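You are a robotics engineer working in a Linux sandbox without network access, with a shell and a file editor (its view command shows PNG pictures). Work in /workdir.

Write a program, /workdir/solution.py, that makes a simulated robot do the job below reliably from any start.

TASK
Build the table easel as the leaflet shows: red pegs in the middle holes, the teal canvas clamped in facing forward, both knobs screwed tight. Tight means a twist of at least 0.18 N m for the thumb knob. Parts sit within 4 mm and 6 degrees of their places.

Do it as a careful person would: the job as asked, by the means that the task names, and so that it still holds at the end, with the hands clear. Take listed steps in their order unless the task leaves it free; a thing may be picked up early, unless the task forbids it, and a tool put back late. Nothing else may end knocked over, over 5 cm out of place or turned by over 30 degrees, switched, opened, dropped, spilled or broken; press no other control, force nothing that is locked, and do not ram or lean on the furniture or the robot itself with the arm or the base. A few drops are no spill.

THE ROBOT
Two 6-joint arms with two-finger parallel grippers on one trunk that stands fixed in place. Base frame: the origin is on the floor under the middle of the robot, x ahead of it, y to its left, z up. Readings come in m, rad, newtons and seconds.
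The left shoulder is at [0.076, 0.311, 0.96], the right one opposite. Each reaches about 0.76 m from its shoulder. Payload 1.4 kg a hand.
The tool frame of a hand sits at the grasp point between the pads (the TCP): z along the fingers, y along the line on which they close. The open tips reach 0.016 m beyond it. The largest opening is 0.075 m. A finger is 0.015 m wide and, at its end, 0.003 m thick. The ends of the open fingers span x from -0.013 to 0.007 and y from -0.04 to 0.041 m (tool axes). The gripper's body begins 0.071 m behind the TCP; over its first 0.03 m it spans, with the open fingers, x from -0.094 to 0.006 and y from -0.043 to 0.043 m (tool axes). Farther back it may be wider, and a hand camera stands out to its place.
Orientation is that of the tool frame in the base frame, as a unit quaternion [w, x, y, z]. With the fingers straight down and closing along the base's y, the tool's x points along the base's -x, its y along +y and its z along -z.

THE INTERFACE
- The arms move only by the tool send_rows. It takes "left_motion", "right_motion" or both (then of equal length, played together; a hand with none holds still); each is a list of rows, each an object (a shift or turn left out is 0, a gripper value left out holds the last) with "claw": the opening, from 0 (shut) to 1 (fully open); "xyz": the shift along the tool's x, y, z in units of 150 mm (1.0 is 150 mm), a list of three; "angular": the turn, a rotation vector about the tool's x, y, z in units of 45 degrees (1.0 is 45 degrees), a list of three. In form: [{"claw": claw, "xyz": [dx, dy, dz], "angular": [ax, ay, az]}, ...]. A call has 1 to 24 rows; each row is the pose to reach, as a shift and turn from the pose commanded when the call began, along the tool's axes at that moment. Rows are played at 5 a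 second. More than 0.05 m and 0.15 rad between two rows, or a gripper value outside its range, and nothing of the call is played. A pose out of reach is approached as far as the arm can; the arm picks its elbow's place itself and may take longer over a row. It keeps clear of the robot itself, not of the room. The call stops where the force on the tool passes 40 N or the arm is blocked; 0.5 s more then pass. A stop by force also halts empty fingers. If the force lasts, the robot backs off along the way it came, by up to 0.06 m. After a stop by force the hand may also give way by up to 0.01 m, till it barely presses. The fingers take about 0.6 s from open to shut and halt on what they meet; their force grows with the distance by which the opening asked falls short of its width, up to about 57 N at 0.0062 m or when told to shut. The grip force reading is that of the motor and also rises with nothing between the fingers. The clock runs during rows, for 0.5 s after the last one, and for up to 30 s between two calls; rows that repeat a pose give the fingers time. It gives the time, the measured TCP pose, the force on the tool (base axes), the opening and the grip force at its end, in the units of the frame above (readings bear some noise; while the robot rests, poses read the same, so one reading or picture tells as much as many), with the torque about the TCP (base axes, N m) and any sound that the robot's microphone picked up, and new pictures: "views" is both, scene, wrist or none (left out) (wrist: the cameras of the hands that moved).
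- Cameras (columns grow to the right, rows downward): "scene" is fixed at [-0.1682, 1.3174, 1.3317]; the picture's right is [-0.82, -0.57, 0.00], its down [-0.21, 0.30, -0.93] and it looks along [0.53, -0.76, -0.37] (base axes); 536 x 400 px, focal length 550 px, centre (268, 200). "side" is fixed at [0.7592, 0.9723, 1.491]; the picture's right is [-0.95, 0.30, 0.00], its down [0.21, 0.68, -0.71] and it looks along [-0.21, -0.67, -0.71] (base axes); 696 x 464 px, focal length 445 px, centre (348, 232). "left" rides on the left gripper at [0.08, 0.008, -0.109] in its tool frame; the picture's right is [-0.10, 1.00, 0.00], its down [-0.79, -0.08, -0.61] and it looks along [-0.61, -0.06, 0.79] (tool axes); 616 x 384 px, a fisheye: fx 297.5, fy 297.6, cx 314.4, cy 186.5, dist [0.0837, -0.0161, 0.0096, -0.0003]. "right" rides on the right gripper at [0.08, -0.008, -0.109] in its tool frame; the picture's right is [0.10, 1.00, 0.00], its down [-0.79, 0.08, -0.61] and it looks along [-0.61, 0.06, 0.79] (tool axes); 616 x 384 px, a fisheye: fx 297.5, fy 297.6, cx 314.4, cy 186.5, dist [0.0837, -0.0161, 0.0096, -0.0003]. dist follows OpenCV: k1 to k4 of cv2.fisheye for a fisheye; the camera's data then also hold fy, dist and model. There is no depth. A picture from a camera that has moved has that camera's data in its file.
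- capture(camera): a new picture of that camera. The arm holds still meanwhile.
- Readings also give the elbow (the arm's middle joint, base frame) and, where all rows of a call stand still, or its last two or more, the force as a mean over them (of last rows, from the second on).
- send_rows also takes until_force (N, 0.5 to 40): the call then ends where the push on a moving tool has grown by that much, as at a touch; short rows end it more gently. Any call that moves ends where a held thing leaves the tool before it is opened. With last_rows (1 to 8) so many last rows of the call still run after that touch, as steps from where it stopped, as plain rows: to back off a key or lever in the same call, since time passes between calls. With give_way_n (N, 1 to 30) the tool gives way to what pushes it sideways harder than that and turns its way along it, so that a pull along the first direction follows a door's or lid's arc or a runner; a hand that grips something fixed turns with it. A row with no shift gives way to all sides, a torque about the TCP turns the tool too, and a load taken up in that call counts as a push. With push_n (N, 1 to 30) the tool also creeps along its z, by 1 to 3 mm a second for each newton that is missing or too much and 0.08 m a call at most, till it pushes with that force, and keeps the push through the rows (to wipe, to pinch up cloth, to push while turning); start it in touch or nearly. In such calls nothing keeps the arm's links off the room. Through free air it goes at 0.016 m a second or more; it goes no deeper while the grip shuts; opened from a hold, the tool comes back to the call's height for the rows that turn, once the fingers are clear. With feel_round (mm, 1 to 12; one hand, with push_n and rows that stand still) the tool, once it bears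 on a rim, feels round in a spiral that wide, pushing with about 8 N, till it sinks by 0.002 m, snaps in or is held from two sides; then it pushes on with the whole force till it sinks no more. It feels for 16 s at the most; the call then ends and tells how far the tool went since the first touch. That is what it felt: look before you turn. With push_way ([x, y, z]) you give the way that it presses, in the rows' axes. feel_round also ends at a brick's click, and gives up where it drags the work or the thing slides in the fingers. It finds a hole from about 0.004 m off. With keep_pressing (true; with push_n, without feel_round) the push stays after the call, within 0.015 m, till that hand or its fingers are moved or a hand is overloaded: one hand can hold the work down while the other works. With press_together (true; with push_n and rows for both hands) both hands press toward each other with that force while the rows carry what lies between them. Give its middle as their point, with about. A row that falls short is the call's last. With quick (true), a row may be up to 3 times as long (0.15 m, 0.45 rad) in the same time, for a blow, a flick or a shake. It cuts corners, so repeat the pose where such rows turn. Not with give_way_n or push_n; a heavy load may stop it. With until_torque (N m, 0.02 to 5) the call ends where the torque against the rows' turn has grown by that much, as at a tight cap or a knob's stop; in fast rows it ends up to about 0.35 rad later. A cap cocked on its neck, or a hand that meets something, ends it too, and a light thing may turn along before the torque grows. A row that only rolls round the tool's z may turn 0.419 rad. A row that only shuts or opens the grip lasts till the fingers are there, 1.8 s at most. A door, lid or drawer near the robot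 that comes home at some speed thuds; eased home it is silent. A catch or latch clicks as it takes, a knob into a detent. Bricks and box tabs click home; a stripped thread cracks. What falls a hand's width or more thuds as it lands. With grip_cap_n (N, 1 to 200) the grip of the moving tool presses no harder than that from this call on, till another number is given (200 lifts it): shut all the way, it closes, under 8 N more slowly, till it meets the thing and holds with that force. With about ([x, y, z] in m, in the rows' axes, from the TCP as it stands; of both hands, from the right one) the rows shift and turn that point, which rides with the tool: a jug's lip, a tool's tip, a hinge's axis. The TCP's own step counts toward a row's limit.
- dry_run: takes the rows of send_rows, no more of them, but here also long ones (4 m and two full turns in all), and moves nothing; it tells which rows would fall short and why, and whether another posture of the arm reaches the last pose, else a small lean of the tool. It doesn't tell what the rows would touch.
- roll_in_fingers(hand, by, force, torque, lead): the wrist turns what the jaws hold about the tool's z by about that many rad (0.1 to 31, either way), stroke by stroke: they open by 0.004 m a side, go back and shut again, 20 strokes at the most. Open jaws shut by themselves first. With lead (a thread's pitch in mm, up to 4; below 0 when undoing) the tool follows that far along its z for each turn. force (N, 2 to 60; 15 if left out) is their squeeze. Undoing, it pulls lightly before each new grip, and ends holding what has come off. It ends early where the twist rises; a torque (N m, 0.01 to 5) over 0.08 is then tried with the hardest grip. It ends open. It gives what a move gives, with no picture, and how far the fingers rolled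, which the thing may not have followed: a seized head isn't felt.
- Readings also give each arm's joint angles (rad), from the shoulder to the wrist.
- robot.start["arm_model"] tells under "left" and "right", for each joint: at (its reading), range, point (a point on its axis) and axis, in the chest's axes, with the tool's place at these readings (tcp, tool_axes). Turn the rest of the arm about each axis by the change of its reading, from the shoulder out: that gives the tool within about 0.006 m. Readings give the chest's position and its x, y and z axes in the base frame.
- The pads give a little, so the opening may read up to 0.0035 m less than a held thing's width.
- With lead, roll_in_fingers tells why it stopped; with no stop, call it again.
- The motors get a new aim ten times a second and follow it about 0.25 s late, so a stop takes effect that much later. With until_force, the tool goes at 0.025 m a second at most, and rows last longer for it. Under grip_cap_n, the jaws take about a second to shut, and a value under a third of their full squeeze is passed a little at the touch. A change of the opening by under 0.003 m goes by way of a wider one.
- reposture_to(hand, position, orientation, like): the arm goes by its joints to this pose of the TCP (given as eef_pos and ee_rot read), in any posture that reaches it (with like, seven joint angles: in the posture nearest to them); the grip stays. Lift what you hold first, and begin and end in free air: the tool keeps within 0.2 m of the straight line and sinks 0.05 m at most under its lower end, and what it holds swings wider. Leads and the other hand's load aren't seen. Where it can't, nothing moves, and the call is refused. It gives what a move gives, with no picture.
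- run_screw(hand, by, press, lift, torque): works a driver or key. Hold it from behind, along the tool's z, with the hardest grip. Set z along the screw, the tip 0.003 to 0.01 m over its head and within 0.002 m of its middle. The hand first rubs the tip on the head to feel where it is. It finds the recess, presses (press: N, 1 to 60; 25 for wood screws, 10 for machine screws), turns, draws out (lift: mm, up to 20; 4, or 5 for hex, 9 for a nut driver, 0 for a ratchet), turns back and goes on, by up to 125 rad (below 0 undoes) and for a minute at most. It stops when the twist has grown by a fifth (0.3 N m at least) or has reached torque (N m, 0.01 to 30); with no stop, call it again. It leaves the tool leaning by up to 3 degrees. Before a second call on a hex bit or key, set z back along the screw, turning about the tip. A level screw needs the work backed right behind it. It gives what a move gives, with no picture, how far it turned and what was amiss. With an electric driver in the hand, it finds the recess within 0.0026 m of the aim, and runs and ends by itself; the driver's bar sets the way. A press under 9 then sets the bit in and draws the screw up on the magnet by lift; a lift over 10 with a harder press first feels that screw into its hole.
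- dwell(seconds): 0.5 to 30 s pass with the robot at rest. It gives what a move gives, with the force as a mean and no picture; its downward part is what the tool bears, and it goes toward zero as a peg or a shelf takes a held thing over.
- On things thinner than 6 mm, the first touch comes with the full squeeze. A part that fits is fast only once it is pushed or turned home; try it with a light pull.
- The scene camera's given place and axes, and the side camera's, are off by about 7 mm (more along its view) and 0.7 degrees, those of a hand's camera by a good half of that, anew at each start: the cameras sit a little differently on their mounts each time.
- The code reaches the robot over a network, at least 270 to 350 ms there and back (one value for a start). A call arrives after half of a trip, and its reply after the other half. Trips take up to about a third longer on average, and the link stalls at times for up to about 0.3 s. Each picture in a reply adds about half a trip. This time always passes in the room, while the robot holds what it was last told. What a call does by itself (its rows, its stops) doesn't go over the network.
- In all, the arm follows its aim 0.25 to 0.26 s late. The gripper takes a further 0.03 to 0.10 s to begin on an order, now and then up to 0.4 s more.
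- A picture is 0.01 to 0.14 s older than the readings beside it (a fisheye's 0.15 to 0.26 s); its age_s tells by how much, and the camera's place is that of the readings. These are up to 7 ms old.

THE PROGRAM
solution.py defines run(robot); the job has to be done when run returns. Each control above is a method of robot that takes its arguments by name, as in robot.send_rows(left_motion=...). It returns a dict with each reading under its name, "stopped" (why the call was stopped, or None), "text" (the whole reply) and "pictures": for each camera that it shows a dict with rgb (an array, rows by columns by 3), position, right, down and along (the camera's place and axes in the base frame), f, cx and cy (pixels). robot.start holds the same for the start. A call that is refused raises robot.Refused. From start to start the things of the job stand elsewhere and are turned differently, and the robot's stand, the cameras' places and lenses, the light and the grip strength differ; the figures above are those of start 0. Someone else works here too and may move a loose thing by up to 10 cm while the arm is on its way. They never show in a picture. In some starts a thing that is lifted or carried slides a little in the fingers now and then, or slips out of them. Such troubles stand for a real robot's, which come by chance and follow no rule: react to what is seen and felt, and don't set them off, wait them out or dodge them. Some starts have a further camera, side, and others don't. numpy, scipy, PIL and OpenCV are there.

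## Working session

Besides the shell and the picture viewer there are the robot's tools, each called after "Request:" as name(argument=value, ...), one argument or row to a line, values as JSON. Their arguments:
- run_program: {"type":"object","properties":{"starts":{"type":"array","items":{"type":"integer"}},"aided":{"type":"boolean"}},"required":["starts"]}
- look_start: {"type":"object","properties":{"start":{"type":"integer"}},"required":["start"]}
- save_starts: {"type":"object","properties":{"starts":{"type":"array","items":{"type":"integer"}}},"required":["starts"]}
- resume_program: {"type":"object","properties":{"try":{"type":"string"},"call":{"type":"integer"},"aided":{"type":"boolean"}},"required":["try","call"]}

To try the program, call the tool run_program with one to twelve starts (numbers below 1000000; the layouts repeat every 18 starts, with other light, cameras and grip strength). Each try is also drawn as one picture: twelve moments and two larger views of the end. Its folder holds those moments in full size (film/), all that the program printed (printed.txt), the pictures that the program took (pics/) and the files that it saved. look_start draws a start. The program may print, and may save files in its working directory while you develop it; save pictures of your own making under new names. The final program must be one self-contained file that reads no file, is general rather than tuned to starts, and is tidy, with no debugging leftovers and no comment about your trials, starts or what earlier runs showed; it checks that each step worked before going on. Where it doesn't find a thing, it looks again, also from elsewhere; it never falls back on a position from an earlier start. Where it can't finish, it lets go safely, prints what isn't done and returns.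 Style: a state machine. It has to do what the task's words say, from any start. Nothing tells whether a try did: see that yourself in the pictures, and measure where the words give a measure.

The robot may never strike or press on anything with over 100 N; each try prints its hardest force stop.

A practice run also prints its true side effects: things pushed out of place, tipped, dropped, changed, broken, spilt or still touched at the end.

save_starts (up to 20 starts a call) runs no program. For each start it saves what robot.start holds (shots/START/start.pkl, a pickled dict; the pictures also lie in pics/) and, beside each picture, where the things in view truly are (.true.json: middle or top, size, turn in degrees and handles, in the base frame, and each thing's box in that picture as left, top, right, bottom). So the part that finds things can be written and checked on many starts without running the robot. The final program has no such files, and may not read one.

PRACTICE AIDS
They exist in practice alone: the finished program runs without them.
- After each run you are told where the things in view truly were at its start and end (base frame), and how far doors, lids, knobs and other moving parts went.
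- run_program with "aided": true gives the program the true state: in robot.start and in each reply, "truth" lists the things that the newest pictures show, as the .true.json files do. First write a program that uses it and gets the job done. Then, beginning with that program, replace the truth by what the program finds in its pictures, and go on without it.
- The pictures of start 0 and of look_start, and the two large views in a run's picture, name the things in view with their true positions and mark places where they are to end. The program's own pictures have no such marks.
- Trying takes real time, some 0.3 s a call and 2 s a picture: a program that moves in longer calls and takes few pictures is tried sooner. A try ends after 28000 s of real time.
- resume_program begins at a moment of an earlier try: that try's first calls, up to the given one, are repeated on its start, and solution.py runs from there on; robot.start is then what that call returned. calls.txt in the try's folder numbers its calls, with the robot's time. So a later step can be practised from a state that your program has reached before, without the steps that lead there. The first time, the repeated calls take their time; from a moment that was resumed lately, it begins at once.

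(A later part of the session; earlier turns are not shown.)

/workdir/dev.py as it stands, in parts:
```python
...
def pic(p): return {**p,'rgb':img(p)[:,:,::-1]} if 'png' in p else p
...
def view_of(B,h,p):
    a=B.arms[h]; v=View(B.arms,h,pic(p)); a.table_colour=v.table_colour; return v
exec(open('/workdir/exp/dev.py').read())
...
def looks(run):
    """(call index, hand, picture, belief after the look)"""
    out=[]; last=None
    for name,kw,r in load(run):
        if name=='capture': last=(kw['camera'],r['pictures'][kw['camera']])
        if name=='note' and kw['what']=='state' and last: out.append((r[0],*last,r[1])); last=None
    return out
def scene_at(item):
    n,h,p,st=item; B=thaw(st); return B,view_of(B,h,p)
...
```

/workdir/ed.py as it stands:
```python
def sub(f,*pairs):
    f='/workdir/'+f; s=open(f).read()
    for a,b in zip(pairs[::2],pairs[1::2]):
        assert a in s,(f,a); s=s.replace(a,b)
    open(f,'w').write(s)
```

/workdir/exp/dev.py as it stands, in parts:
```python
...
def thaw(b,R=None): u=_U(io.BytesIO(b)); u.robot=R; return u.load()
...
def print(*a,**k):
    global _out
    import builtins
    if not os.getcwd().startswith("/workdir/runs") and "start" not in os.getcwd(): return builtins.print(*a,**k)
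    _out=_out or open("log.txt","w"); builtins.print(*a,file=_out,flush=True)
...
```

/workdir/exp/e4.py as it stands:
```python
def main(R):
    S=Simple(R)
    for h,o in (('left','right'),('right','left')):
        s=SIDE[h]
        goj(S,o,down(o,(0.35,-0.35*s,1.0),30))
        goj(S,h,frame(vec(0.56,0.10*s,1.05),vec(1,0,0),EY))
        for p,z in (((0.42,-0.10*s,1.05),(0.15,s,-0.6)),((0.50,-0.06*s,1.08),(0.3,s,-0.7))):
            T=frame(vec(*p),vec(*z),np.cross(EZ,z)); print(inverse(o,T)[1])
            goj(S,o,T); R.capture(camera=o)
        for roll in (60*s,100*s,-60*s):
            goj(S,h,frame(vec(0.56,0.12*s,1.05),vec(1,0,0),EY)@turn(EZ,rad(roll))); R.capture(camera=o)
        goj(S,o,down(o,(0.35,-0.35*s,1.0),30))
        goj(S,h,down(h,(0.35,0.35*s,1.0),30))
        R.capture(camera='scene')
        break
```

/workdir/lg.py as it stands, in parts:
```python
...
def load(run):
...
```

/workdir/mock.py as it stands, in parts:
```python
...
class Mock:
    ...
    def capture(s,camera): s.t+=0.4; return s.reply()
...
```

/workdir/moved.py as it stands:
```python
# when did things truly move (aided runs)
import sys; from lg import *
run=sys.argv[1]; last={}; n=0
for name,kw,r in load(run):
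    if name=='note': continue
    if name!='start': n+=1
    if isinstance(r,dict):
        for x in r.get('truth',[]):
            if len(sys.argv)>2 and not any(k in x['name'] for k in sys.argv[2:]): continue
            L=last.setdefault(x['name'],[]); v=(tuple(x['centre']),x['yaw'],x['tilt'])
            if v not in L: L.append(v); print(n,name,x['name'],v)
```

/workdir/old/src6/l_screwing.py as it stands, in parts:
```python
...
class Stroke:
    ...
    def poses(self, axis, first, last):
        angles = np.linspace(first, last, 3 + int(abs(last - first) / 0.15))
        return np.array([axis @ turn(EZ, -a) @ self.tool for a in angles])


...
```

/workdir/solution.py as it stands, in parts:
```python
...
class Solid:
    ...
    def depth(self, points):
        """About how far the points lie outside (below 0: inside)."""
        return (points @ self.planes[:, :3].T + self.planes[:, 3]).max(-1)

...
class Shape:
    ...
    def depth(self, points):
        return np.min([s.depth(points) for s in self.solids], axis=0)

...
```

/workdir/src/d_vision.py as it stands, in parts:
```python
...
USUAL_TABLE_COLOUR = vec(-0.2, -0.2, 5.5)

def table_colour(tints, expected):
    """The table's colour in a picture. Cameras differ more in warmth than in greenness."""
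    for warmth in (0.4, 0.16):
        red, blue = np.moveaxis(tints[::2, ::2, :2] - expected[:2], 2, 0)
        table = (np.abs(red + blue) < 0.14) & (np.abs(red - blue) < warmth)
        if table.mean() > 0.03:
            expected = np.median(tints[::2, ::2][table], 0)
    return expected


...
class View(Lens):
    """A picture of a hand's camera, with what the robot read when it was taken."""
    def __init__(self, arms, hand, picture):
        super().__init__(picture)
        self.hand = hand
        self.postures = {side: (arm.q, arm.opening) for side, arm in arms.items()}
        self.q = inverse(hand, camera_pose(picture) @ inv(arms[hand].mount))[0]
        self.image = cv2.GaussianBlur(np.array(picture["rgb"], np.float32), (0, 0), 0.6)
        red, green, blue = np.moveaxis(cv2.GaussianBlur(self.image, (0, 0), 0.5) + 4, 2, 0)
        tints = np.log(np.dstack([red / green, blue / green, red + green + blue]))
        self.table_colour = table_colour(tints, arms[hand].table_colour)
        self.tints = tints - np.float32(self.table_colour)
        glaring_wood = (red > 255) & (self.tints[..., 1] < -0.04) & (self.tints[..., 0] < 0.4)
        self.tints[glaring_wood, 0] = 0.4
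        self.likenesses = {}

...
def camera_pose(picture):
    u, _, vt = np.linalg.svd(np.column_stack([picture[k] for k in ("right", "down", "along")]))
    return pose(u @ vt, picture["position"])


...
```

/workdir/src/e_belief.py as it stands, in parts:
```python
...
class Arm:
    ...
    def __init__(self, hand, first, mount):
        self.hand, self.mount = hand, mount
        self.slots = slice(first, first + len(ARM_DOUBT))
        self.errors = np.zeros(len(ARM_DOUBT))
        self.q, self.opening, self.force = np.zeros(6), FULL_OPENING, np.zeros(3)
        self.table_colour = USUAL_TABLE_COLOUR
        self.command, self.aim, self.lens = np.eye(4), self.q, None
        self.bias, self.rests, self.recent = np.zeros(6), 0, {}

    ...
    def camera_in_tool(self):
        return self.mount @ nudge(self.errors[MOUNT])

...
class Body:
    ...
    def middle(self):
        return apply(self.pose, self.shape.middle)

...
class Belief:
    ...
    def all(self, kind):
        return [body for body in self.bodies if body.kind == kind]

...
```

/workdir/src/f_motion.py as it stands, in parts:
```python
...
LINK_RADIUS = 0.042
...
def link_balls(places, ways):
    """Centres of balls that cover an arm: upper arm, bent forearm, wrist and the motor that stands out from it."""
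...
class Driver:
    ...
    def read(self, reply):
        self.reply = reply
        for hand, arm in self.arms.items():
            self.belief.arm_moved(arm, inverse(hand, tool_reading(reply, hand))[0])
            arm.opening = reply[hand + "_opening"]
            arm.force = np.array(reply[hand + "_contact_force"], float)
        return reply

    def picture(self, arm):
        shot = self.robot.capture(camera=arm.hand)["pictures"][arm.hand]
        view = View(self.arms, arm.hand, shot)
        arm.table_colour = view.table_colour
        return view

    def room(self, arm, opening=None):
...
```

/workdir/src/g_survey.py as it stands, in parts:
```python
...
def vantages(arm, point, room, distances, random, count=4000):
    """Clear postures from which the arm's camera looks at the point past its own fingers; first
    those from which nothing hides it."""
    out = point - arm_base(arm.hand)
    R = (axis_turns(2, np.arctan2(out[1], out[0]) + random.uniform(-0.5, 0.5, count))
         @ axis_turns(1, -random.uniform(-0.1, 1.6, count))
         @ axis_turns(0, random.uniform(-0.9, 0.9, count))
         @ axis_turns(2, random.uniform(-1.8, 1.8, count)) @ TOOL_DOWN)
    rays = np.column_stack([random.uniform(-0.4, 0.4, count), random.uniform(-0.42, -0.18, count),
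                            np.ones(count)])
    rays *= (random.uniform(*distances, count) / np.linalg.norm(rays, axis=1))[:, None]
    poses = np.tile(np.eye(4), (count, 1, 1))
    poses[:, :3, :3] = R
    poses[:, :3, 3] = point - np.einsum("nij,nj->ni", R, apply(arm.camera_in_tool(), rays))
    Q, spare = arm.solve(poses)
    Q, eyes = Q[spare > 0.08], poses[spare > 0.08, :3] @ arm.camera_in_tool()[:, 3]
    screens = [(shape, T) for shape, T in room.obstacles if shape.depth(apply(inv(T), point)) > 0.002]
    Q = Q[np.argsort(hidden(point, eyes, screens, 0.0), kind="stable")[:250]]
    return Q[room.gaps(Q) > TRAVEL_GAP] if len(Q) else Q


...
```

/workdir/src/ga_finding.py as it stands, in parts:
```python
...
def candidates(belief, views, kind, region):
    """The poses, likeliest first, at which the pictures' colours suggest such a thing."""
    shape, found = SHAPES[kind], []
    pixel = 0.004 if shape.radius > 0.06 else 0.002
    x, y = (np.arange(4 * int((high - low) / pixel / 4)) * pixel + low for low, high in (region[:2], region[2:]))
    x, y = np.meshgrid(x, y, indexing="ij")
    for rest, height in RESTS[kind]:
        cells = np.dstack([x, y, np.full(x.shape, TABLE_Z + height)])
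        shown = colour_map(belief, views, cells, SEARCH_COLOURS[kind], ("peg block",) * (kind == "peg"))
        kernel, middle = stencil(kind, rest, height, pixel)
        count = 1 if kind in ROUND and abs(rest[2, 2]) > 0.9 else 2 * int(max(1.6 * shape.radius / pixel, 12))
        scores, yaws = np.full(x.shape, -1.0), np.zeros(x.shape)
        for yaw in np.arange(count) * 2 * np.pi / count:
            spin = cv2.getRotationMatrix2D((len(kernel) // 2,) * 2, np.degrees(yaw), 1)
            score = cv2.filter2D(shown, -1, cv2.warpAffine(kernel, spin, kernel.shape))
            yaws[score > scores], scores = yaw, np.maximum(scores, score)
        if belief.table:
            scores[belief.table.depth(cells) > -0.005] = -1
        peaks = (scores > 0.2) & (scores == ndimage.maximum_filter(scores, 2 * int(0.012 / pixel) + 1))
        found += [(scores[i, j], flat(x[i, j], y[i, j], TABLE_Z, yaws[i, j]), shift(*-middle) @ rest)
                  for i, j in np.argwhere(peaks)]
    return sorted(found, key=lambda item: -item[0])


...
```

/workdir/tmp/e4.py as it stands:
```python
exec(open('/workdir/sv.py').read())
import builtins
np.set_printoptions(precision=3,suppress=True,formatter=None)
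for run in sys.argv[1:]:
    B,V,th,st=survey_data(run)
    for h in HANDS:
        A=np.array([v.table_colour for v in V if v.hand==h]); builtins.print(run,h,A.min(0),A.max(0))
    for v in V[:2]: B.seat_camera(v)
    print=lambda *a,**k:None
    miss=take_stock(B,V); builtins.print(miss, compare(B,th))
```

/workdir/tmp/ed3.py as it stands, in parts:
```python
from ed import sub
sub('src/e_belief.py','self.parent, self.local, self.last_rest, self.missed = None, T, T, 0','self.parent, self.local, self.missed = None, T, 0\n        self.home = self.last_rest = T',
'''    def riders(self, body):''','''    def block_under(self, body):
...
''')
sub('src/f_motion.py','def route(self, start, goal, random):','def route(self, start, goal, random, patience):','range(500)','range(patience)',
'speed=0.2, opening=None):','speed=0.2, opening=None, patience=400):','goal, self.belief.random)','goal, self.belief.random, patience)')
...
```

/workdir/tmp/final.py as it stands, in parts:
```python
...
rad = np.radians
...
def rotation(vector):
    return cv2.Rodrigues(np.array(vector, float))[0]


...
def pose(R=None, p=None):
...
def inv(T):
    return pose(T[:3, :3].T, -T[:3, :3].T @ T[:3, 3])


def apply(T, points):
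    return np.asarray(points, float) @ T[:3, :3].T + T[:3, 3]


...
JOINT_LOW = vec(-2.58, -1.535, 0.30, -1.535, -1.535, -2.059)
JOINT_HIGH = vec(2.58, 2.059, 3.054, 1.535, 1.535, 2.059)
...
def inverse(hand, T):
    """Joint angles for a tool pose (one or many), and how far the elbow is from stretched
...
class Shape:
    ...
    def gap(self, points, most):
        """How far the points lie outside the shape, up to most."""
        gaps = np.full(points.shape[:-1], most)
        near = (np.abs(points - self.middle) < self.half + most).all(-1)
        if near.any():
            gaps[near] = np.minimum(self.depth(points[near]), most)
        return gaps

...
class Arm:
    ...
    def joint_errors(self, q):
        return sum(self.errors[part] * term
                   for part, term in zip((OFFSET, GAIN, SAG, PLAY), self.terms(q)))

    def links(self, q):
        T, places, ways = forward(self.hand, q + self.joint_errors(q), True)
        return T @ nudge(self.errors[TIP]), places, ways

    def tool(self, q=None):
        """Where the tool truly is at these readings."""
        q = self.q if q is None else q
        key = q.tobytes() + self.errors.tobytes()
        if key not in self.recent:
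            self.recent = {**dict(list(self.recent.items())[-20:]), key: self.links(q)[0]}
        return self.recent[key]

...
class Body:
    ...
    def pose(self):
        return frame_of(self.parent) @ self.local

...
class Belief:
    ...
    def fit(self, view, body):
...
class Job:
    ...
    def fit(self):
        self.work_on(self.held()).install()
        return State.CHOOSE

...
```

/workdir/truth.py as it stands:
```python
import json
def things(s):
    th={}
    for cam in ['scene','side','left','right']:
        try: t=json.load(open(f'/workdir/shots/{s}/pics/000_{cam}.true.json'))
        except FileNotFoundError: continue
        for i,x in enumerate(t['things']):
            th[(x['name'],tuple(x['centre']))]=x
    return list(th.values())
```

View /workdir/tmp/a.png

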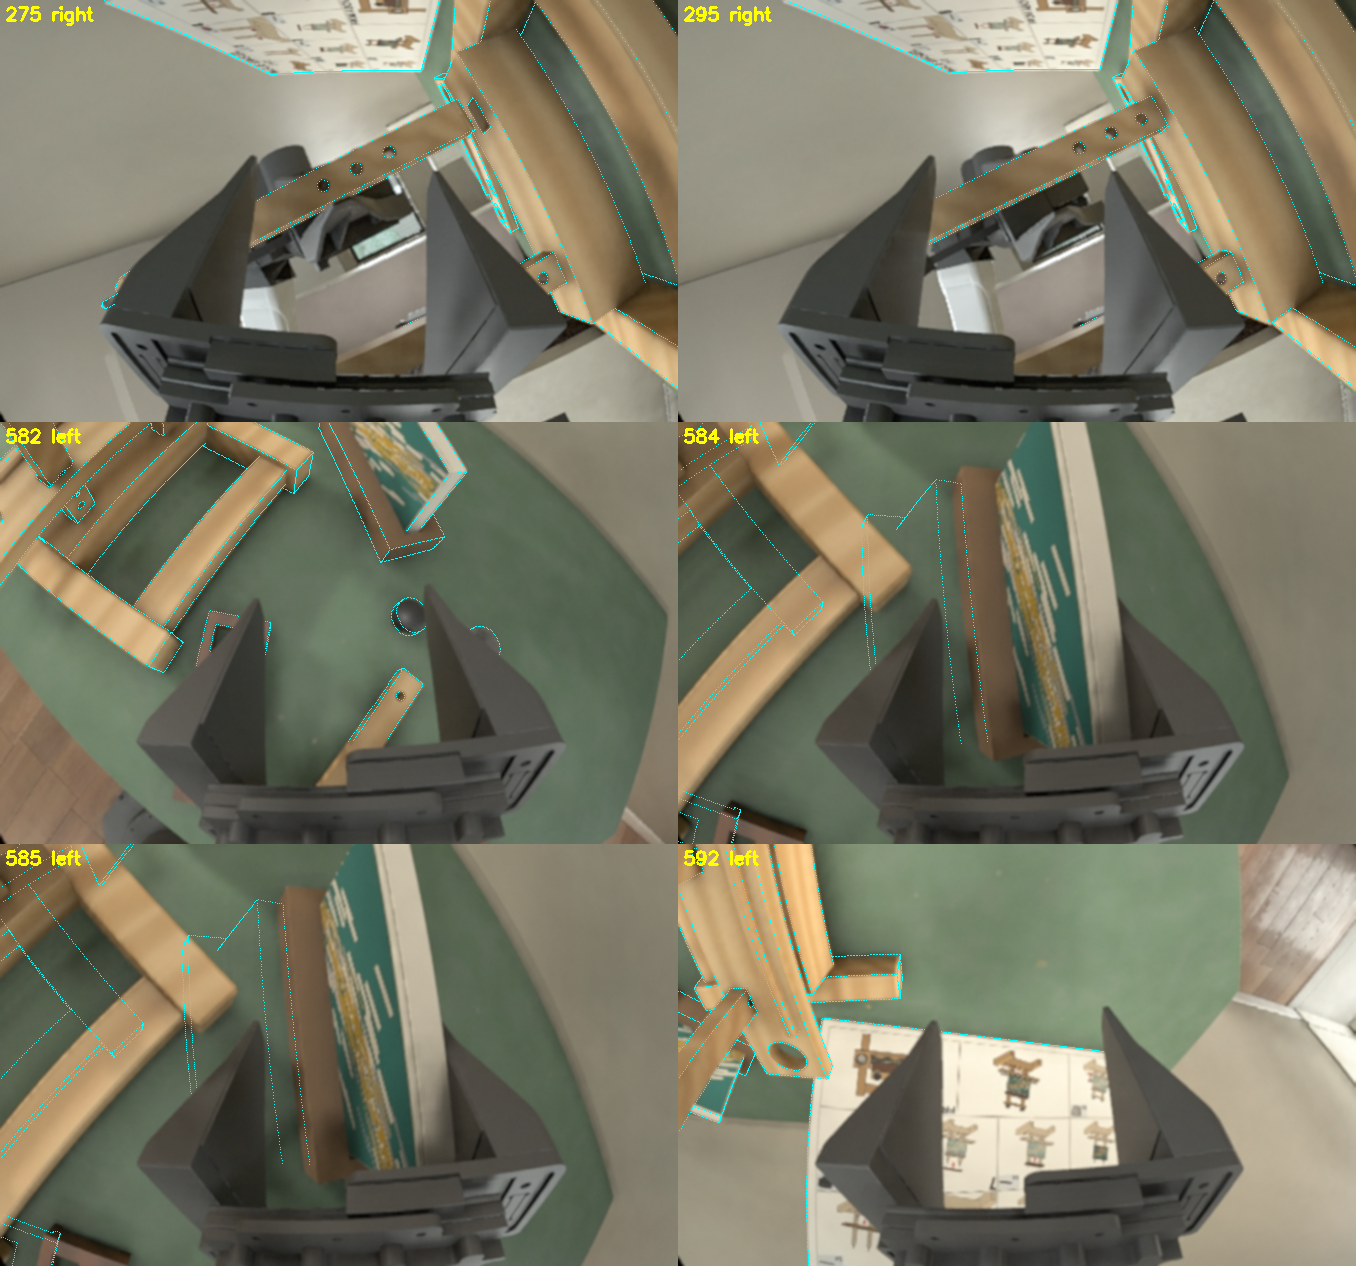

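```bash
cd /workdir && export OMP_NUM_THREADS=1 OPENBLAS_NUM_THREADS=1; cat tmp/o3.txt; cat > tmp/e9.py <<'E'
exec(open('/workdir/dev.py').read())
run='025_start158'
B=[thaw(it[3]) for it in looks(run) if it[0]==582][0]; a=B.arms['left']; C=a.command
n=0
for name,kw,r in load(run):
    if name=='note': continue
    if name!='start': n+=1
    if n in (583,586):
        print(n,r['text'][:600]); 
        for row in kw['left_motion'][:16]:
            T=C@pose(rotation(np.array(row['angular'])*np.pi/4),np.array(row['xyz'])*0.15); q,b=inverse('left',T); print(T[:3,3]*1e3,np.degrees(q),np.degrees(b).round(1),row.get('claw'))
        C=T
    if n in (584,585): p=r['pictures']['left']; print(n,p['position'],p.get('age_s'),np.degrees(inverse('left',camera_pose(p)@inv(a.mount))[0]),(camera_pose(p)@inv(a.mount))[:3,3]*1e3)
print(np.degrees(JOINT_LOW),np.degrees(JOINT_HIGH))
E
PYTHONPATH=$PYTHONPATH:/workdir python3 tmp/e9.py
```

```text
4 cpu 47 robot 129 push 1 slide 0 clear 0 take 7 troubles 5 == RECOVER upright 1 call 44 t 129 cpu 48
583 time_s: 1493.9
left_eef_pos: [0.6938, 0.0751, 0.8958]
left_ee_rot: [0.155, 0.712, 0.516, 0.45]
left_contact_force: [-5.4, 2.8, 1.7]
left_wrist_torque: [-0.09, -0.06, 0.07]
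left_opening: 0.0748
left_grasp_force: 0.3
left_joint angles: [0.548, 1.356, 0.0, 0.452, 0.539, 2.246, -1.634]
left_elbow: [0.2997, 0.1561, 1.0152]
right_eef_pos: [0.233, -0.5751, 1.0994]
right_ee_rot: [0.236, 0.46, 0.846, -0.128]
right_contact_force: [0.9, 0.0, 2.1]
right_wrist_torque: [-0.02, 0.01, 0.03]
right_opening: 0.0744
right_grasp_force: 0.1
right_joint angles: [-1.011, -0.045, 0.0, 1.431, 1.21, 1.564, -0.012]
right
[ 502.7   10.7  903.0] [ -50.4   48.2   78.9   29.8   50.8  -89.3] 65.1 1.0
[ 499.5    8.6  933.2] [ -50.8   45.7   75.5   36.5   50.5  -88.2] 61.7 1.0
[ 493.2    9.6  971.4] [ -51.3   42.7   71.4   44.8   50.4  -86.8] 57.6 1.0
[ 484.6   13.9 1008.9] [ -51.7   39.8   67.4   52.8   50.3  -85.5] 53.6 1.0
[ 475.0   21.0 1043.9] [ -52.1   37.2   63.4   60.4   50.2  -84.3] 49.6 1.0
[ 493.5   19.2 1028.3] [ -50.4   40.5   61.4   57.5   49.3  -85.4] 47.6 1.0
[ 512.0   17.5 1012.7] [ -48.8   44.2   58.5   55.3   48.5  -86.2] 44.7 1.0
[ 543.9   19.0  990.8] [ -45.8   49.7   53.7   51.2   46.8  -87.6] 39.9 1.0
[ 575.1   24.1  968.4] [ -42.9   55.2   48.9   47.2   45.2  -88.9] 35.1 1.0
[ 605.2   32.8  945.7] [ -40.1   60.6   44.1   43.3   43.5  -90.2] 30.4 1.0
[ 633.9   45.0  922.8] [ -37.2   66.0   39.4   39.4   41.9  -91.5] 25.7 1.0
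[ 660.8   60.5  899.7] [ -34.3   71.5   34.7   35.4   40.3  -92.8] 20.9 1.0
[ 680.6   75.2  881.4] [ -32.0   75.8   30.9   32.3   39.0  -93.8] 17.2 1.0
[ 689.4   82.8  872.8] [ -31.0   77.8   29.1   30.8   38.4  -94.3] 15.4 1.0
[ 689.4   82.8  872.8] [ -31.0   77.8   29.1   30.8   38.4  -94.3] 15.4 1.0
584 [   0.6    0.1    1.0] 0.258 [ -31.4   76.9   25.3   29.8   38.7  -93.7] [ 697.4   73.4  911.3]
585 [   0.6    0.1    1.0] 0.229 [ -31.4   77.1   25.3   29.3   38.8  -93.6] [ 698.0   73.1  909.6]
586 time_s: 1499.9
left_eef_pos: [0.6694, 0.0891, 0.8438]
left_ee_rot: [0.08, 0.748, 0.508, 0.42]
left_contact_force: [2.9, -2.5, 1.3]
left_wrist_torque: [0.06, 0.08, 0.02]
left_opening: 0.0748
left_grasp_force: 0.1
left_joint angles: [0.55, 1.349, 0.0, 0.59, 0.593, 2.255, -1.621]
left_elbow: [0.2964, 0.1541, 1.0186]
right_eef_pos: [0.2331, -0.575, 1.0993]
right_ee_rot: [0.236, 0.46, 0.846, -0.128]
right_contact_force: [-0.8, -0.7, -0.3]
right_wrist_torque: [0.01, -0.01, 0.02]
right_opening: 0.0744
right_grasp_force: 0.1
right_joint angles: [-1.011, -0.045, 0.0, 1.431, 1.21, 1.564, -0.012]
right_e
[ 687.2   83.2  908.7] [ -31.1   75.0   27.0   34.9   38.6  -92.5] 13.2 1.0
[ 671.6   96.7  926.6] [ -30.7   70.0   30.3   41.5   38.4  -90.9] 16.6 1.0
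[ 647.2  116.2  950.5] [ -30.3   63.5   34.7   50.1   38.2  -88.8] 21.0 1.0
[ 624.0  121.2  984.5] [ -31.2   56.9   39.1   53.9   39.3  -84.1] 25.3 1.0
[ 599.6  129.6 1014.7] [ -31.8   50.4   43.4   57.6   39.5  -79.5] 29.6 1.0
[ 573.1  139.8 1042.4] [ -32.3   44.0   47.6   61.3   39.8  -74.9] 33.8 1.0
[ 544.8  151.6 1067.6] [ -32.9   37.6   51.8   65.0   40.0  -70.3] 38.0 1.0
[ 515.0  164.9 1090.1] [ -33.4   31.3   55.9   68.6   40.2  -65.8] 42.1 1.0
[ 484.3  179.7 1109.6] [ -34.0   25.1   60.0   72.2   40.4  -61.3] 46.2 1.0
[ 486.3  196.1 1103.7] [ -30.9   24.4   60.5   71.5   37.3  -56.3] 46.8 1.0
[ 486.8  211.1 1099.6] [ -28.2   23.6   61.0   70.9   34.9  -51.4] 47.3 1.0
[ 485.5  226.0 1095.3] [ -25.5   22.9   61.5   70.7   32.6  -46.4] 47.8 1.0
[ 483.8  239.9 1091.4] [ -22.8   22.1   62.1   70.6   30.2  -41.5] 48.3 1.0
[ 481.6  253.1 1087.8] [ -20.1   21.4   62.6   70.4   27.9  -36.6] 48.8 1.0
[ 479.2  265.4 1084.6] [ -17.4   20.7   63.1   70.3   25.6  -31.7] 49.3 1.0
[ 476.6  276.9 1081.9] [ -14.8   19.9   63.6   70.1   23.2  -26.8] 49.8 1.0
[-147.8  -87.9   17.2  -87.9  -87.9 -118.0] [ 147.8  118.0  175.0   87.9   87.9  118.0]
```

```bash
cd /workdir && export OMP_NUM_THREADS=1 OPENBLAS_NUM_THREADS=1; cat > tmp/e10.py <<'E'
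exec(open('/workdir/dev.py').read())
run='025_start158'
it=[it for it in looks(run) if it[0]==584][0]
B,v=scene_at(it); a=B.arms['left']
print('errors',np.degrees(a.joint_errors(v.q)), a.tool(v.q)[:3,3]*1e3)
T,pl,w=a.links(v.q); balls=link_balls(pl,w); print(pl*1e3)
for b in B.bodies: print(b.kind,b.middle*1e3,(b.shape.gap(apply(inv(b.pose),balls),0.2).min()-LINK_RADIUS)*1e3)
q0=v.q.copy()
for j in range(5):
    out=[]
    for d in range(-16,17,2):
        v.q=q0.copy(); v.q[j]+=rad(d); out.append(B.fit(v,B.foot).quality*100)
    print(j,np.array(out).astype(int))
E
PYTHONPATH=$PYTHONPATH:/workdir python3 tmp/e10.py; python3 moved.py 025_start158 foot upright canvas ledge| awk '$1>560 && $1<600'
```

```text
errors [   1.3    1.6   -2.6    6.8    0.8    0.3] [ 694.4   95.5  894.9]
[[  60.0  300.0  960.0]
 [  77.3  290.0  960.0]
 [ 301.1  160.4 1013.0]
 [ 519.2   34.1 1024.6]
 [ 562.3    9.1  969.8]
 [ 562.3    9.1  969.8]]
foot [ 521.7  237.8  769.7] 153.58302162711706
leaflet [ 765.2  479.8  873.7] 158.0
ledge [ 519.1  253.7  844.8] 111.61038556170247
upright [ 573.5  238.8  888.6] 75.86277369042772
upright [ 474.3  222.6  889.0] 43.52724582722179
clamp [ 438.7   62.9  748.6] 158.0
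canvas block [ 694.9  105.5  752.5] 158.0
canvas [ 696.0  106.3  796.2] 80.45821612569439
rail [ 484.0  -39.3  746.2] 158.0
peg block [ 461.8 -144.8  753.0] 158.0
peg [ 570.9  256.9  826.7] 158.0
peg [ 471.3  242.2  827.5] 158.0
cup [ 389.2 -186.9  754.1] 158.0
cup [ 610.0  -70.9  753.6] 158.0
knob [ 594.8   -3.8  749.9] 158.0
knob [ 593.2   -6.9  750.0] 158.0
0 [ 0  0  5 22  3  9  0  4  1 12  8  4  4  1  1  0  0]
1 [ 1  4  3  4  0  1  2  1  1  0  6  2  3 20 29 29 30]
2 [ 0  0  2  2  3  4  2  0  1  2 13 10 36 90 38  8  0]
3 [ 0  0  0  1  1  3  2  0  0  5  3 35 17 26  4  6  5]
4 [0 2 0 0 1 2 4 0 0 3 4 9 6 6 8 5 3]
583 send_rows teal canvas ((0.703, 0.099, 0.798), -122.0, 6)
585 capture teal canvas ((0.7, 0.101, 0.799), -122.0, 9)
585 capture canvas block ((0.705, 0.096, 0.754), -122.0, 3)
586 send_rows teal canvas ((0.706, 0.097, 0.797), -122.0, 0)
586 send_rows canvas block ((0.705, 0.096, 0.753), -122.0, 0)
587 reposture_to teal canvas ((0.707, 0.096, 0.797), -122.0, 2)
588 send_rows teal canvas ((0.698, 0.102, 0.799), -122.0, 10)
588 send_rows canvas block ((0.704, 0.097, 0.755), -122.0, 4)
589 send_rows canvas block ((0.704, 0.097, 0.753), -122.0, 0)
```

```bash
cd /workdir; export OMP_NUM_THREADS=1 OPENBLAS_NUM_THREADS=1; grep "cand knob" runs/025_start158/log.txt | head -8; cat > tmp/e11.py <<'E'
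exec(open('/workdir/dev.py').read())
import gc
for run in sys.argv[1:]:
    txt={int(l.split()[2]):l.strip() for l in open('/workdir/runs/%s/log.txt'%run) if l.startswith('  look')}
    for it in looks(run):
        p=it[2]; B=thaw(it[3]); a=B.arms[it[1]]
        if a.q[2]<rad(38): print(run[-3:],'q2 %.1f aim %.1f err %.1f'%tuple(np.degrees([a.q[2],a.aim[2],a.joint_errors(a.q)[2]])),txt.get(it[0],'')[:110])
    looks.cache_clear(); gc.collect()
E
PYTHONPATH=$PYTHONPATH:/workdir python3 tmp/e11.py 025_start158 025_start143 025_start151 > tmp/o1.txt & PYTHONPATH=$PYTHONPATH:/workdir python3 tmp/e11.py 025_start148 025_start146 025_start144 > tmp/o2.txt; wait; cat tmp/o1.txt tmp/o2.txt | sort -k3 -n | head -60; cat tmp/o1.txt tmp/o2.txt | wc -l
```

```text
   cand knob 0.86 0.83 66 [ 414.0 -122.0  740.0] 0.0
   cand knob 0.84 0.91 58 [ 598.0  -10.0  740.0] 0.0
   cand knob 0.86 0.82 66 [ 414.0 -122.0  740.0] 0.0
   cand knob 0.24 0.11 17 [ 544.1  -38.8  740.0] 0.0
   cand knob 0.23 0.10 22 [ 424.1  -42.8  740.0] 0.0
   cand knob 0.24 0.10 17 [ 544.1  -38.8  740.0] -20.0
   cand knob 0.24 0.12 17 [ 544.1  -38.8  740.0] -10.0
   cand knob 0.24 0.10 9 [ 544.1  -38.8  740.0] 10.0
158 q2 13.8 aim 31.5 err 2.5 look r 658
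158 q2 23.9 aim 28.0 err 2.2 look r 347 foo 0.41/14 lea 0.29/69 can 0.06/68 rai 0.53/102 peg 0.24/37 cup 0.49/8
151 q2 24.0 aim 30.5 err -0.3 look r 910 lea 0.63/75 upr 0.92/32 upr 0.84/37 cla 0.71/96 rai 0.85/76 kno 0.83/29
158 q2 24.0 aim 28.0 err 2.2 look r 346 foo 0.33/14 lea 0.27/69 can 0.05/72 rai 0.34/99 peg 0.23/37 cup 0.45/8
146 q2 24.1 aim 26.7 err -0.3 look r 624 upr 0.79/35 upr 0.79/35 can 0.86/17 cla 0.73/84 rai 0.92/78
146 q2 24.1 aim 26.7 err -0.3 look r 629 upr 0.80/35 upr 0.76/33 can 0.90/17 cla 0.72/85 rai 0.94/84
151 q2 24.2 aim 30.5 err -0.3 look r 892 lea 0.53/78 upr 0.88/31 upr 0.77/39 cla 0.74/96 rai 0.82/75 kno 0.72/20
151 q2 24.3 aim 30.5 err -0.3 look r 895 lea 0.74/77 upr 0.86/32 upr 0.82/37 cla 0.72/95 rai 0.82/76 kno 0.66/19
151 q2 24.3 aim 30.5 err -0.3 look r 898 lea 0.53/77 upr 0.90/32 upr 0.80/38 cla 0.72/95 rai 0.81/76 kno 0.69/19
151 q2 24.4 aim 30.5 err -0.3 look r 902 lea 0.53/75 upr 0.83/32 upr 0.79/34 cla 0.69/95 rai 0.83/75 kno 0.71/19
151 q2 24.6 aim 30.5 err -0.3 look r 889 lea 0.61/78 upr 0.85/30 upr 0.79/39 cla 0.59/93 rai 0.84/75 kno 0.20/20
146 q2 24.7 aim 26.7 err -0.3 look r 607 upr 0.65/52 upr 0.70/51 can 0.93/17 cla 0.72/86 rai 0.92/80
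146 q2 24.7 aim 26.7 err -0.3 look r 613 upr 0.73/49 upr 0.70/52 can 0.93/17 cla 0.73/86 rai 0.95/98
146 q2 24.9 aim 26.7 err -0.3 look r 610 upr 0.74/49 upr 0.68/52 can 0.92/17 cla 0.73/85 rai 0.95/97
158 q2 24.9 aim 26.2 err 2.4 look r 1033
146 q2 25.1 aim 26.7 err -0.3 look r 617 upr 0.85/37 upr 0.87/40 can 0.87/17 cla 0.72/85 rai 0.96/92
158 q2 25.3 aim 29.9 err -2.6 look l 584 foo 0.01/87 lea 0.02/14 led 0.09/12 can 0.01/47 can 0.00/70 cla 0.05/35
158 q2 25.3 aim 29.9 err -2.6 look l 585 foo 0.00/85 lea 0.01/13 led 0.13/11 can 0.01/48 can 0.00/71 cla 0.08/31
148 q2 25.7 aim 30.7 err -2.0 look r 43 foo 0.75/184 upr 0.00/39 cla 0.99/85
144 q2 27.3 aim 28.9 err -0.4 look r 483 foo 0.90/114 lea 0.69/78 led 0.92/23 upr 0.81/30 upr 0.86/50 can 0.91/38 cla 0.51/52 rai 0.85/51
146 q2 27.3 aim 31.7 err -0.4 look l 880 lea 0.75/130 upr 0.73/6 rai 0.90/84 kno 0.64/38 kno 0.82/44
148 q2 27.3 aim 28.9 err -1.8 look r 128 foo 0.75/119 lea 0.51/177 upr 0.72/6 can 0.94/19 can 0.85/21
144 q2 27.5 aim 28.9 err -0.3 look r 473 foo 0.87/113 lea 0.68/95 led 0.87/23 upr 0.54/49 upr 0.73/65 can 0.92/38 cla 0.70/66 rai 0.95/74
144 q2 27.5 aim 28.9 err -0.4 look r 489 foo 0.90/112 lea 0.70/76 led 0.91/23 upr 0.69/31 upr 0.80/46 can 0.91/38 cla 0.66/71 rai 0.84/42
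144 q2 27.6 aim 28.9 err -0.3 look r 476 foo 0.90/111 lea 0.66/93 led 0.90/23 upr 0.60/49 upr 0.75/65 can 0.89/38 cla 0.67/65 rai 0.99/60
144 q2 27.6 aim 28.9 err -0.4 look r 479 foo 0.90/111 lea 0.66/93 led 0.92/23 upr 0.61/51 upr 0.75/65 can 0.90/38 cla 0.68/64 rai 0.99/59
144 q2 27.6 aim 28.9 err -0.4 look r 494 foo 0.90/113 lea 0.71/75 led 0.86/23 upr 0.75/32 upr 0.77/46 can 0.91/38 cla 0.63/72 rai 0.91/51
158 q2 27.8 aim 37.8 err 2.5 look r 1507
158 q2 28.8 aim 31.3 err -2.7 look l 427 foo 0.91/132 lea 0.89/32 upr 0.82/37 upr 0.82/81 can 0.90/57 can 0.80/42 cla 0.76/4
148 q2 28.9 aim 29.1 err -1.1 look r 243 foo 0.89/116 lea 0.60/132 can 0.90/16 cla 0.87/102 peg 0.92/11
151 q2 29.9 aim 26.7 err -0.4 look r 1195 foo 0.76/52 lea 0.71/146 led 0.90/55 upr 0.85/11 upr 0.94/17 cla 0.77/18 cup 0.59/25
158 q2 30.8 aim 31.7 err -1.7 look l 1482 can 0.97/42 kno 0.33/32
151 q2 31.2 aim 31.1 err -0.7 look r 148 foo 0.99/49 lea 0.50/22 upr 0.92/116 can 0.85/83 can 0.85/95 cla 0.74/16 rai 0.95/58
151 q2 31.5 aim 31.1 err -0.7 look r 143 foo 0.99/48 lea 0.51/22 upr 0.93/118 can 0.86/73 can 0.85/97 cla 0.67/16 rai 0.95/58
151 q2 31.6 aim 31.1 err -0.6 look r 141 foo 0.98/48 lea 0.51/22 upr 0.91/109 can 0.85/81 can 0.85/97 cla 0.69/16 rai 0.94/58
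148 q2 32.2 aim 28.9 err -2.2 look r 87 foo 0.83/28 lea 0.79/168 upr 0.58/18 cla 0.51/30
158 q2 32.2 aim 31.7 err -2.3 look l 342 foo 0.89/143 upr 0.81/18 can 0.85/49 can 0.79/68 peg 0.94/13
148 q2 32.4 aim 34.1 err -1.6 look r 182 foo 0.57/135 lea 0.46/180 upr 0.45/10 upr 0.53/23 can 1.00/7 can 0.76/39 cla 0.71/18
144 q2 32.5 aim 30.8 err -0.8 look l 263 foo 0.75/18 lea 0.66/93 can 0.95/27 can 0.85/58 peg 0.93/29
148 q2 32.5 aim 32.3 err -1.1 look r 249 foo 0.66/152 lea 0.61/18 cla 0.90/101
158 q2 32.5 aim 31.6 err 2.5 look r 1419 can 0.30/37
158 q2 32.6 aim 29.9 err 2.5 look r 1492 foo 0.34/19 lea 0.26/108 can 0.10/62
158 q2 32.6 aim 29.9 err 2.5 look r 1493 foo 0.35/19 lea 0.26/108 can 0.10/63
151 q2 32.7 aim 31.1 err -0.6 look r 139 foo 0.99/48 lea 0.50/22 upr 0.90/102 can 0.86/86 can 0.83/96 cla 0.69/17 rai 0.92/60
158 q2 32.9 aim 33.2 err 2.3 look r 578 foo 0.39/103 lea 0.28/92 led 0.38/60 upr 0.29/7 can 0.16/75 cla 0.16/55 rai 0.36/22 cup 0.42/13 kno
151 q2 33.6 aim 34.8 err -0.4 look r 1190 foo 0.83/128 lea 0.60/151 led 0.84/59 upr 0.75/8 upr 0.87/21 can 0.81/28 can 0.75/24 cup 0.46/15
158 q2 33.7 aim 29.9 err -1.7 look l 957 lea 0.94/68 upr 0.78/18 upr 0.31/6 cla 0.53/10 rai 0.92/120 kno 0.03/41
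158 q2 33.7 aim 35.1 err 2.2 look r 353
158 q2 33.8 aim 32.3 err -1.6 look l 1090 lea 0.99/66 upr 0.85/18 upr 0.14/5 cla 0.58/16 rai 0.93/117 kno 0.85/42
158 q2 34.2 aim 34.2 err -2.8 look l 459 foo 0.86/35 rai 0.91/47
144 q2 34.4 aim 35.6 err -0.9 look l 265 foo 0.65/22 lea 0.67/79 can 0.97/50 can 0.81/38 peg 0.92/27
151 q2 34.6 aim 35.9 err -0.4 look r 1181 foo 0.75/69 lea 0.59/150 led 0.82/92 upr 0.80/11 upr 0.75/23 can 0.89/13 cup 0.42/15
148 q2 35.2 aim 35.0 err -1.0 look r 265 foo 0.70/116 lea 0.58/147 upr 0.36/15 upr 0.52/62 can 0.99/25 can 0.88/40 cla 0.92/135
158 q2 35.3 aim 35.0 err 2.3 look r 1442 foo 0.34/76 lea 0.29/82 led 0.33/50 upr 0.40/30 upr 0.30/27 cla 0.13/28 peg 0.30/77
144 q2 35.6 aim 34.1 err -0.6 look l 549 lea 0.68/99 upr 0.14/6 upr 1.00/7 rai 0.97/111 kno 0.80/43
144 q2 35.7 aim 35.8 err -0.1 look r 207 peg 0.93/24 peg 0.83/35 kno 0.79/35
158 q2 35.7 aim 37.1 err -1.8 look l 897 lea 0.60/74 upr 0.16/5 can 0.98/22 rai 0.89/65 kno 0.94/27
148 q2 35.8 aim 33.8 err 0.4 look l 95 peg 0.14/72 cup 0.34/10 peg 0.92/30
151 q2 35.8 aim 37.1 err -0.4 look r 1178 foo 0.77/102 lea 0.58/151 led 0.82/79 upr 0.66/9 upr 0.88/23 can 0.81/24 cup 0.47/15
158 q2 35.8 aim 30.9 err 2.3 look r 983 foo 0.31/131 lea 0.29/31 led 0.34/51 upr 0.29/38 can 0.26/83 cla 0.24/7 kno 0.01/28
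85
```

```bash
cd /workdir && export OMP_NUM_THREADS=1 OPENBLAS_NUM_THREADS=1; cat > tmp/ed1.py <<'E'
from ed import sub
sub('src/d_vision.py',
'''def table_colour(tints, expected):
    """The table's colour in a picture. Cameras differ more in warmth than in greenness."""
    for warmth in (0.4, 0.16):
        red, blue = np.moveaxis(tints[::2, ::2, :2] - expected[:2], 2, 0)
        table = (np.abs(red + blue) < 0.14) & (np.abs(red - blue) < warmth)
        if table.mean() > 0.03:
            expected = np.median(tints[::2, ::2][table], 0)
    return expected
''','''def colour_near(tints, expected):
    """The colour of a picture's pixels that have about the expected tint, if there are enough."""
    alike = np.abs(tints[..., :2] - expected[:2]).max(2) < 0.06
    return np.median(tints[alike], 0) if alike.mean() > 0.03 else expected


def table_colours(tints):
    """The greenest of a picture's main colours, if it can be the table's: a list of one, or of none."""
    edges = np.linspace(-0.45, 0.15, 61)
    shares = np.histogram2d(*tints[..., :2].reshape(-1, 2).T, (edges, edges))[0] / tints[..., 0].size
    shares = ndimage.gaussian_filter(shares, 2)
    peaks = edges[np.argwhere((shares == ndimage.maximum_filter(shares, 5)) & (shares > 5e-4))] + 0.005
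    return [colour_near(tints, np.r_[peak, USUAL_TABLE_COLOUR[2]])
            for peak in sorted(peaks, key=sum)[:1] if sum(peak) < -0.24]
''',
"""        self.table_colour = table_colour(tints, arms[hand].table_colour)
        self.tints = tints - np.float32(self.table_colour)
""","""        samples = arms[hand].table_colours
        samples += table_colours(tints) if len(samples) < 7 else []
        self.tints = tints - np.float32(colour_near(tints, np.median(samples or [USUAL_TABLE_COLOUR], 0)))
""")
sub('src/e_belief.py',"self.table_colour = USUAL_TABLE_COLOUR","self.table_colours = []")
sub('src/f_motion.py',"""        shot = self.robot.capture(camera=arm.hand)["pictures"][arm.hand]
        view = View(self.arms, arm.hand, shot)
        arm.table_colour = view.table_colour
        return view
""","""        return View(self.arms, arm.hand, self.robot.capture(camera=arm.hand)["pictures"][arm.hand])
""")
sub('src/g_survey.py',"""    Q, eyes = Q[spare > 0.08], poses[spare > 0.08, :3] @ arm.camera_in_tool()[:, 3]
""","""    easy = (spare > 0.08) & (Q[:, 2] > rad(36))
    Q, eyes = Q[easy], poses[easy, :3] @ arm.camera_in_tool()[:, 3]
""")
sub('src/ga_finding.py',"""            scores[belief.table.depth(cells) > -0.005] = -1
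""","""            scores[belief.table.depth(cells) > -0.005] = -1
        for twin in belief.all(kind):
            scores[np.hypot(x - twin.middle[0], y - twin.middle[1]) < 1.5 * shape.half.min()] = -1
""")
sub('dev.py',"a=B.arms[h]; v=View(B.arms,h,pic(p)); a.table_colour=v.table_colour; return v","a=B.arms[h]; a.__dict__.setdefault('table_colours',[]); return View(B.arms,h,pic(p))")
E
PYTHONPATH=$PYTHONPATH:/workdir python3 tmp/ed1.py; grep -n "table_colour\b" src/*.py exp/*.py *.py | grep -v solution.py; sed -i '/for h in HANDS:/,+1d' tmp/e4.py; sed -i 's/builtins.print(miss, compare(B,th))/builtins.print(run,miss, compare(B,th),[np.median(a.table_colours,0) for a in B.arms.values()],[len(a.table_colours) for a in B.arms.values()])/' tmp/e4.py; (PYTHONPATH=$PYTHONPATH:/workdir python3 tmp/e4.py 025_start148 025_start158 025_start144 > tmp/o1.txt 2>&1 &); grep -l "slipped out" runs/*/log.txt; grep -h "slipped out\|does not sit in" runs/0[12]*/log.txt | cut -d: -f2- | sort | uniq -c; cat tmp/pg2.py; PYTHONPATH=$PYTHONPATH:/workdir python3 tmp/pg2.py 025_start143 025_start147; cat tmp/o1.txt
```

```text
exp/base.py:4:    V=[View(h,R.start['pictures'][h],a.mount,a.table_colour) for h,a in D.arms.items()]
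exp/e6.py:8:    V=[View(h,R.start['pictures'][h],a.mount,a.table_colour) for h,a in D.arms.items()]
runs/018_start30/log.txt
runs/023_start130/log.txt
runs/023_start132/log.txt
runs/023_start134/log.txt
runs/023_start135/log.txt
runs/023_start141/log.txt
runs/025_start151/log.txt
      6  the canvas does not sit in the fingers as it did
      1  the clamp does not sit in the fingers as it should
      1  the jaws are empty: the clamp has slipped out
      1  the jaws are empty: the foot has slipped out
      1  the jaws are empty: the ledge has slipped out
      4  the jaws are empty: the upright has slipped out
      1  the knob does not sit in the fingers as it should
      2  the upright has slipped out
exec(open('/workdir/dev.py').read())
import glob
for run in sorted(glob.glob(sys.argv[1])):
    PL=[p for p in sum(leaflet_steps(),[]) if p.kind=='peg']; n=0; S={0:[],1:[]}
    try: L=load(run)
    except Exception: continue
    for name,kw,r in L:
        if name in('note','start') or not isinstance(r,dict): continue
        n+=1
        Fs=[x for x in r.get('truth',[]) if KIND[x['name']]=='foot']
        if not Fs: continue
        T=true_pose(Fs[0])
        for x in r.get('truth',[]):
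            if KIND[x['name']]=='peg':
                c=apply(inv(T),x['centre'])
                for i,P in enumerate(PL):
                    d=(apply(inv(P.local),c)-SHAPES['peg'].middle)*1e3
                    if norm(d)<20: S[i].append((n,d[2],x['tilt']))
    marks={}
    for l in open(run+'/log.txt'):
        w=l.split()
        if l.startswith('== SWEEP'): marks.setdefault(w[2]+w[3],int(w[5]))
        if l.startswith('== INSPECT'): marks.setdefault('end',int(w[5]))
    if 'end' not in marks: continue
    s=''
    for i in S:
        a=np.array(S[i]); s+=' |'
        for k in ('ledge4','canvas5','clamp6','knob8','knob9','cup10','end'):
            m=a[(a[:,0]>marks[k]-12)&(a[:,0]<marks[k]+12)]
            s+=' %4.1f'%m[:,1].mean() if len(m) else '    -'
        s+=' t%.0f'%a[-1,2]
    print(run[5:8],run[14:],s,marks['knob9']-marks['knob8'],marks['cup10']-marks['knob9'])
```

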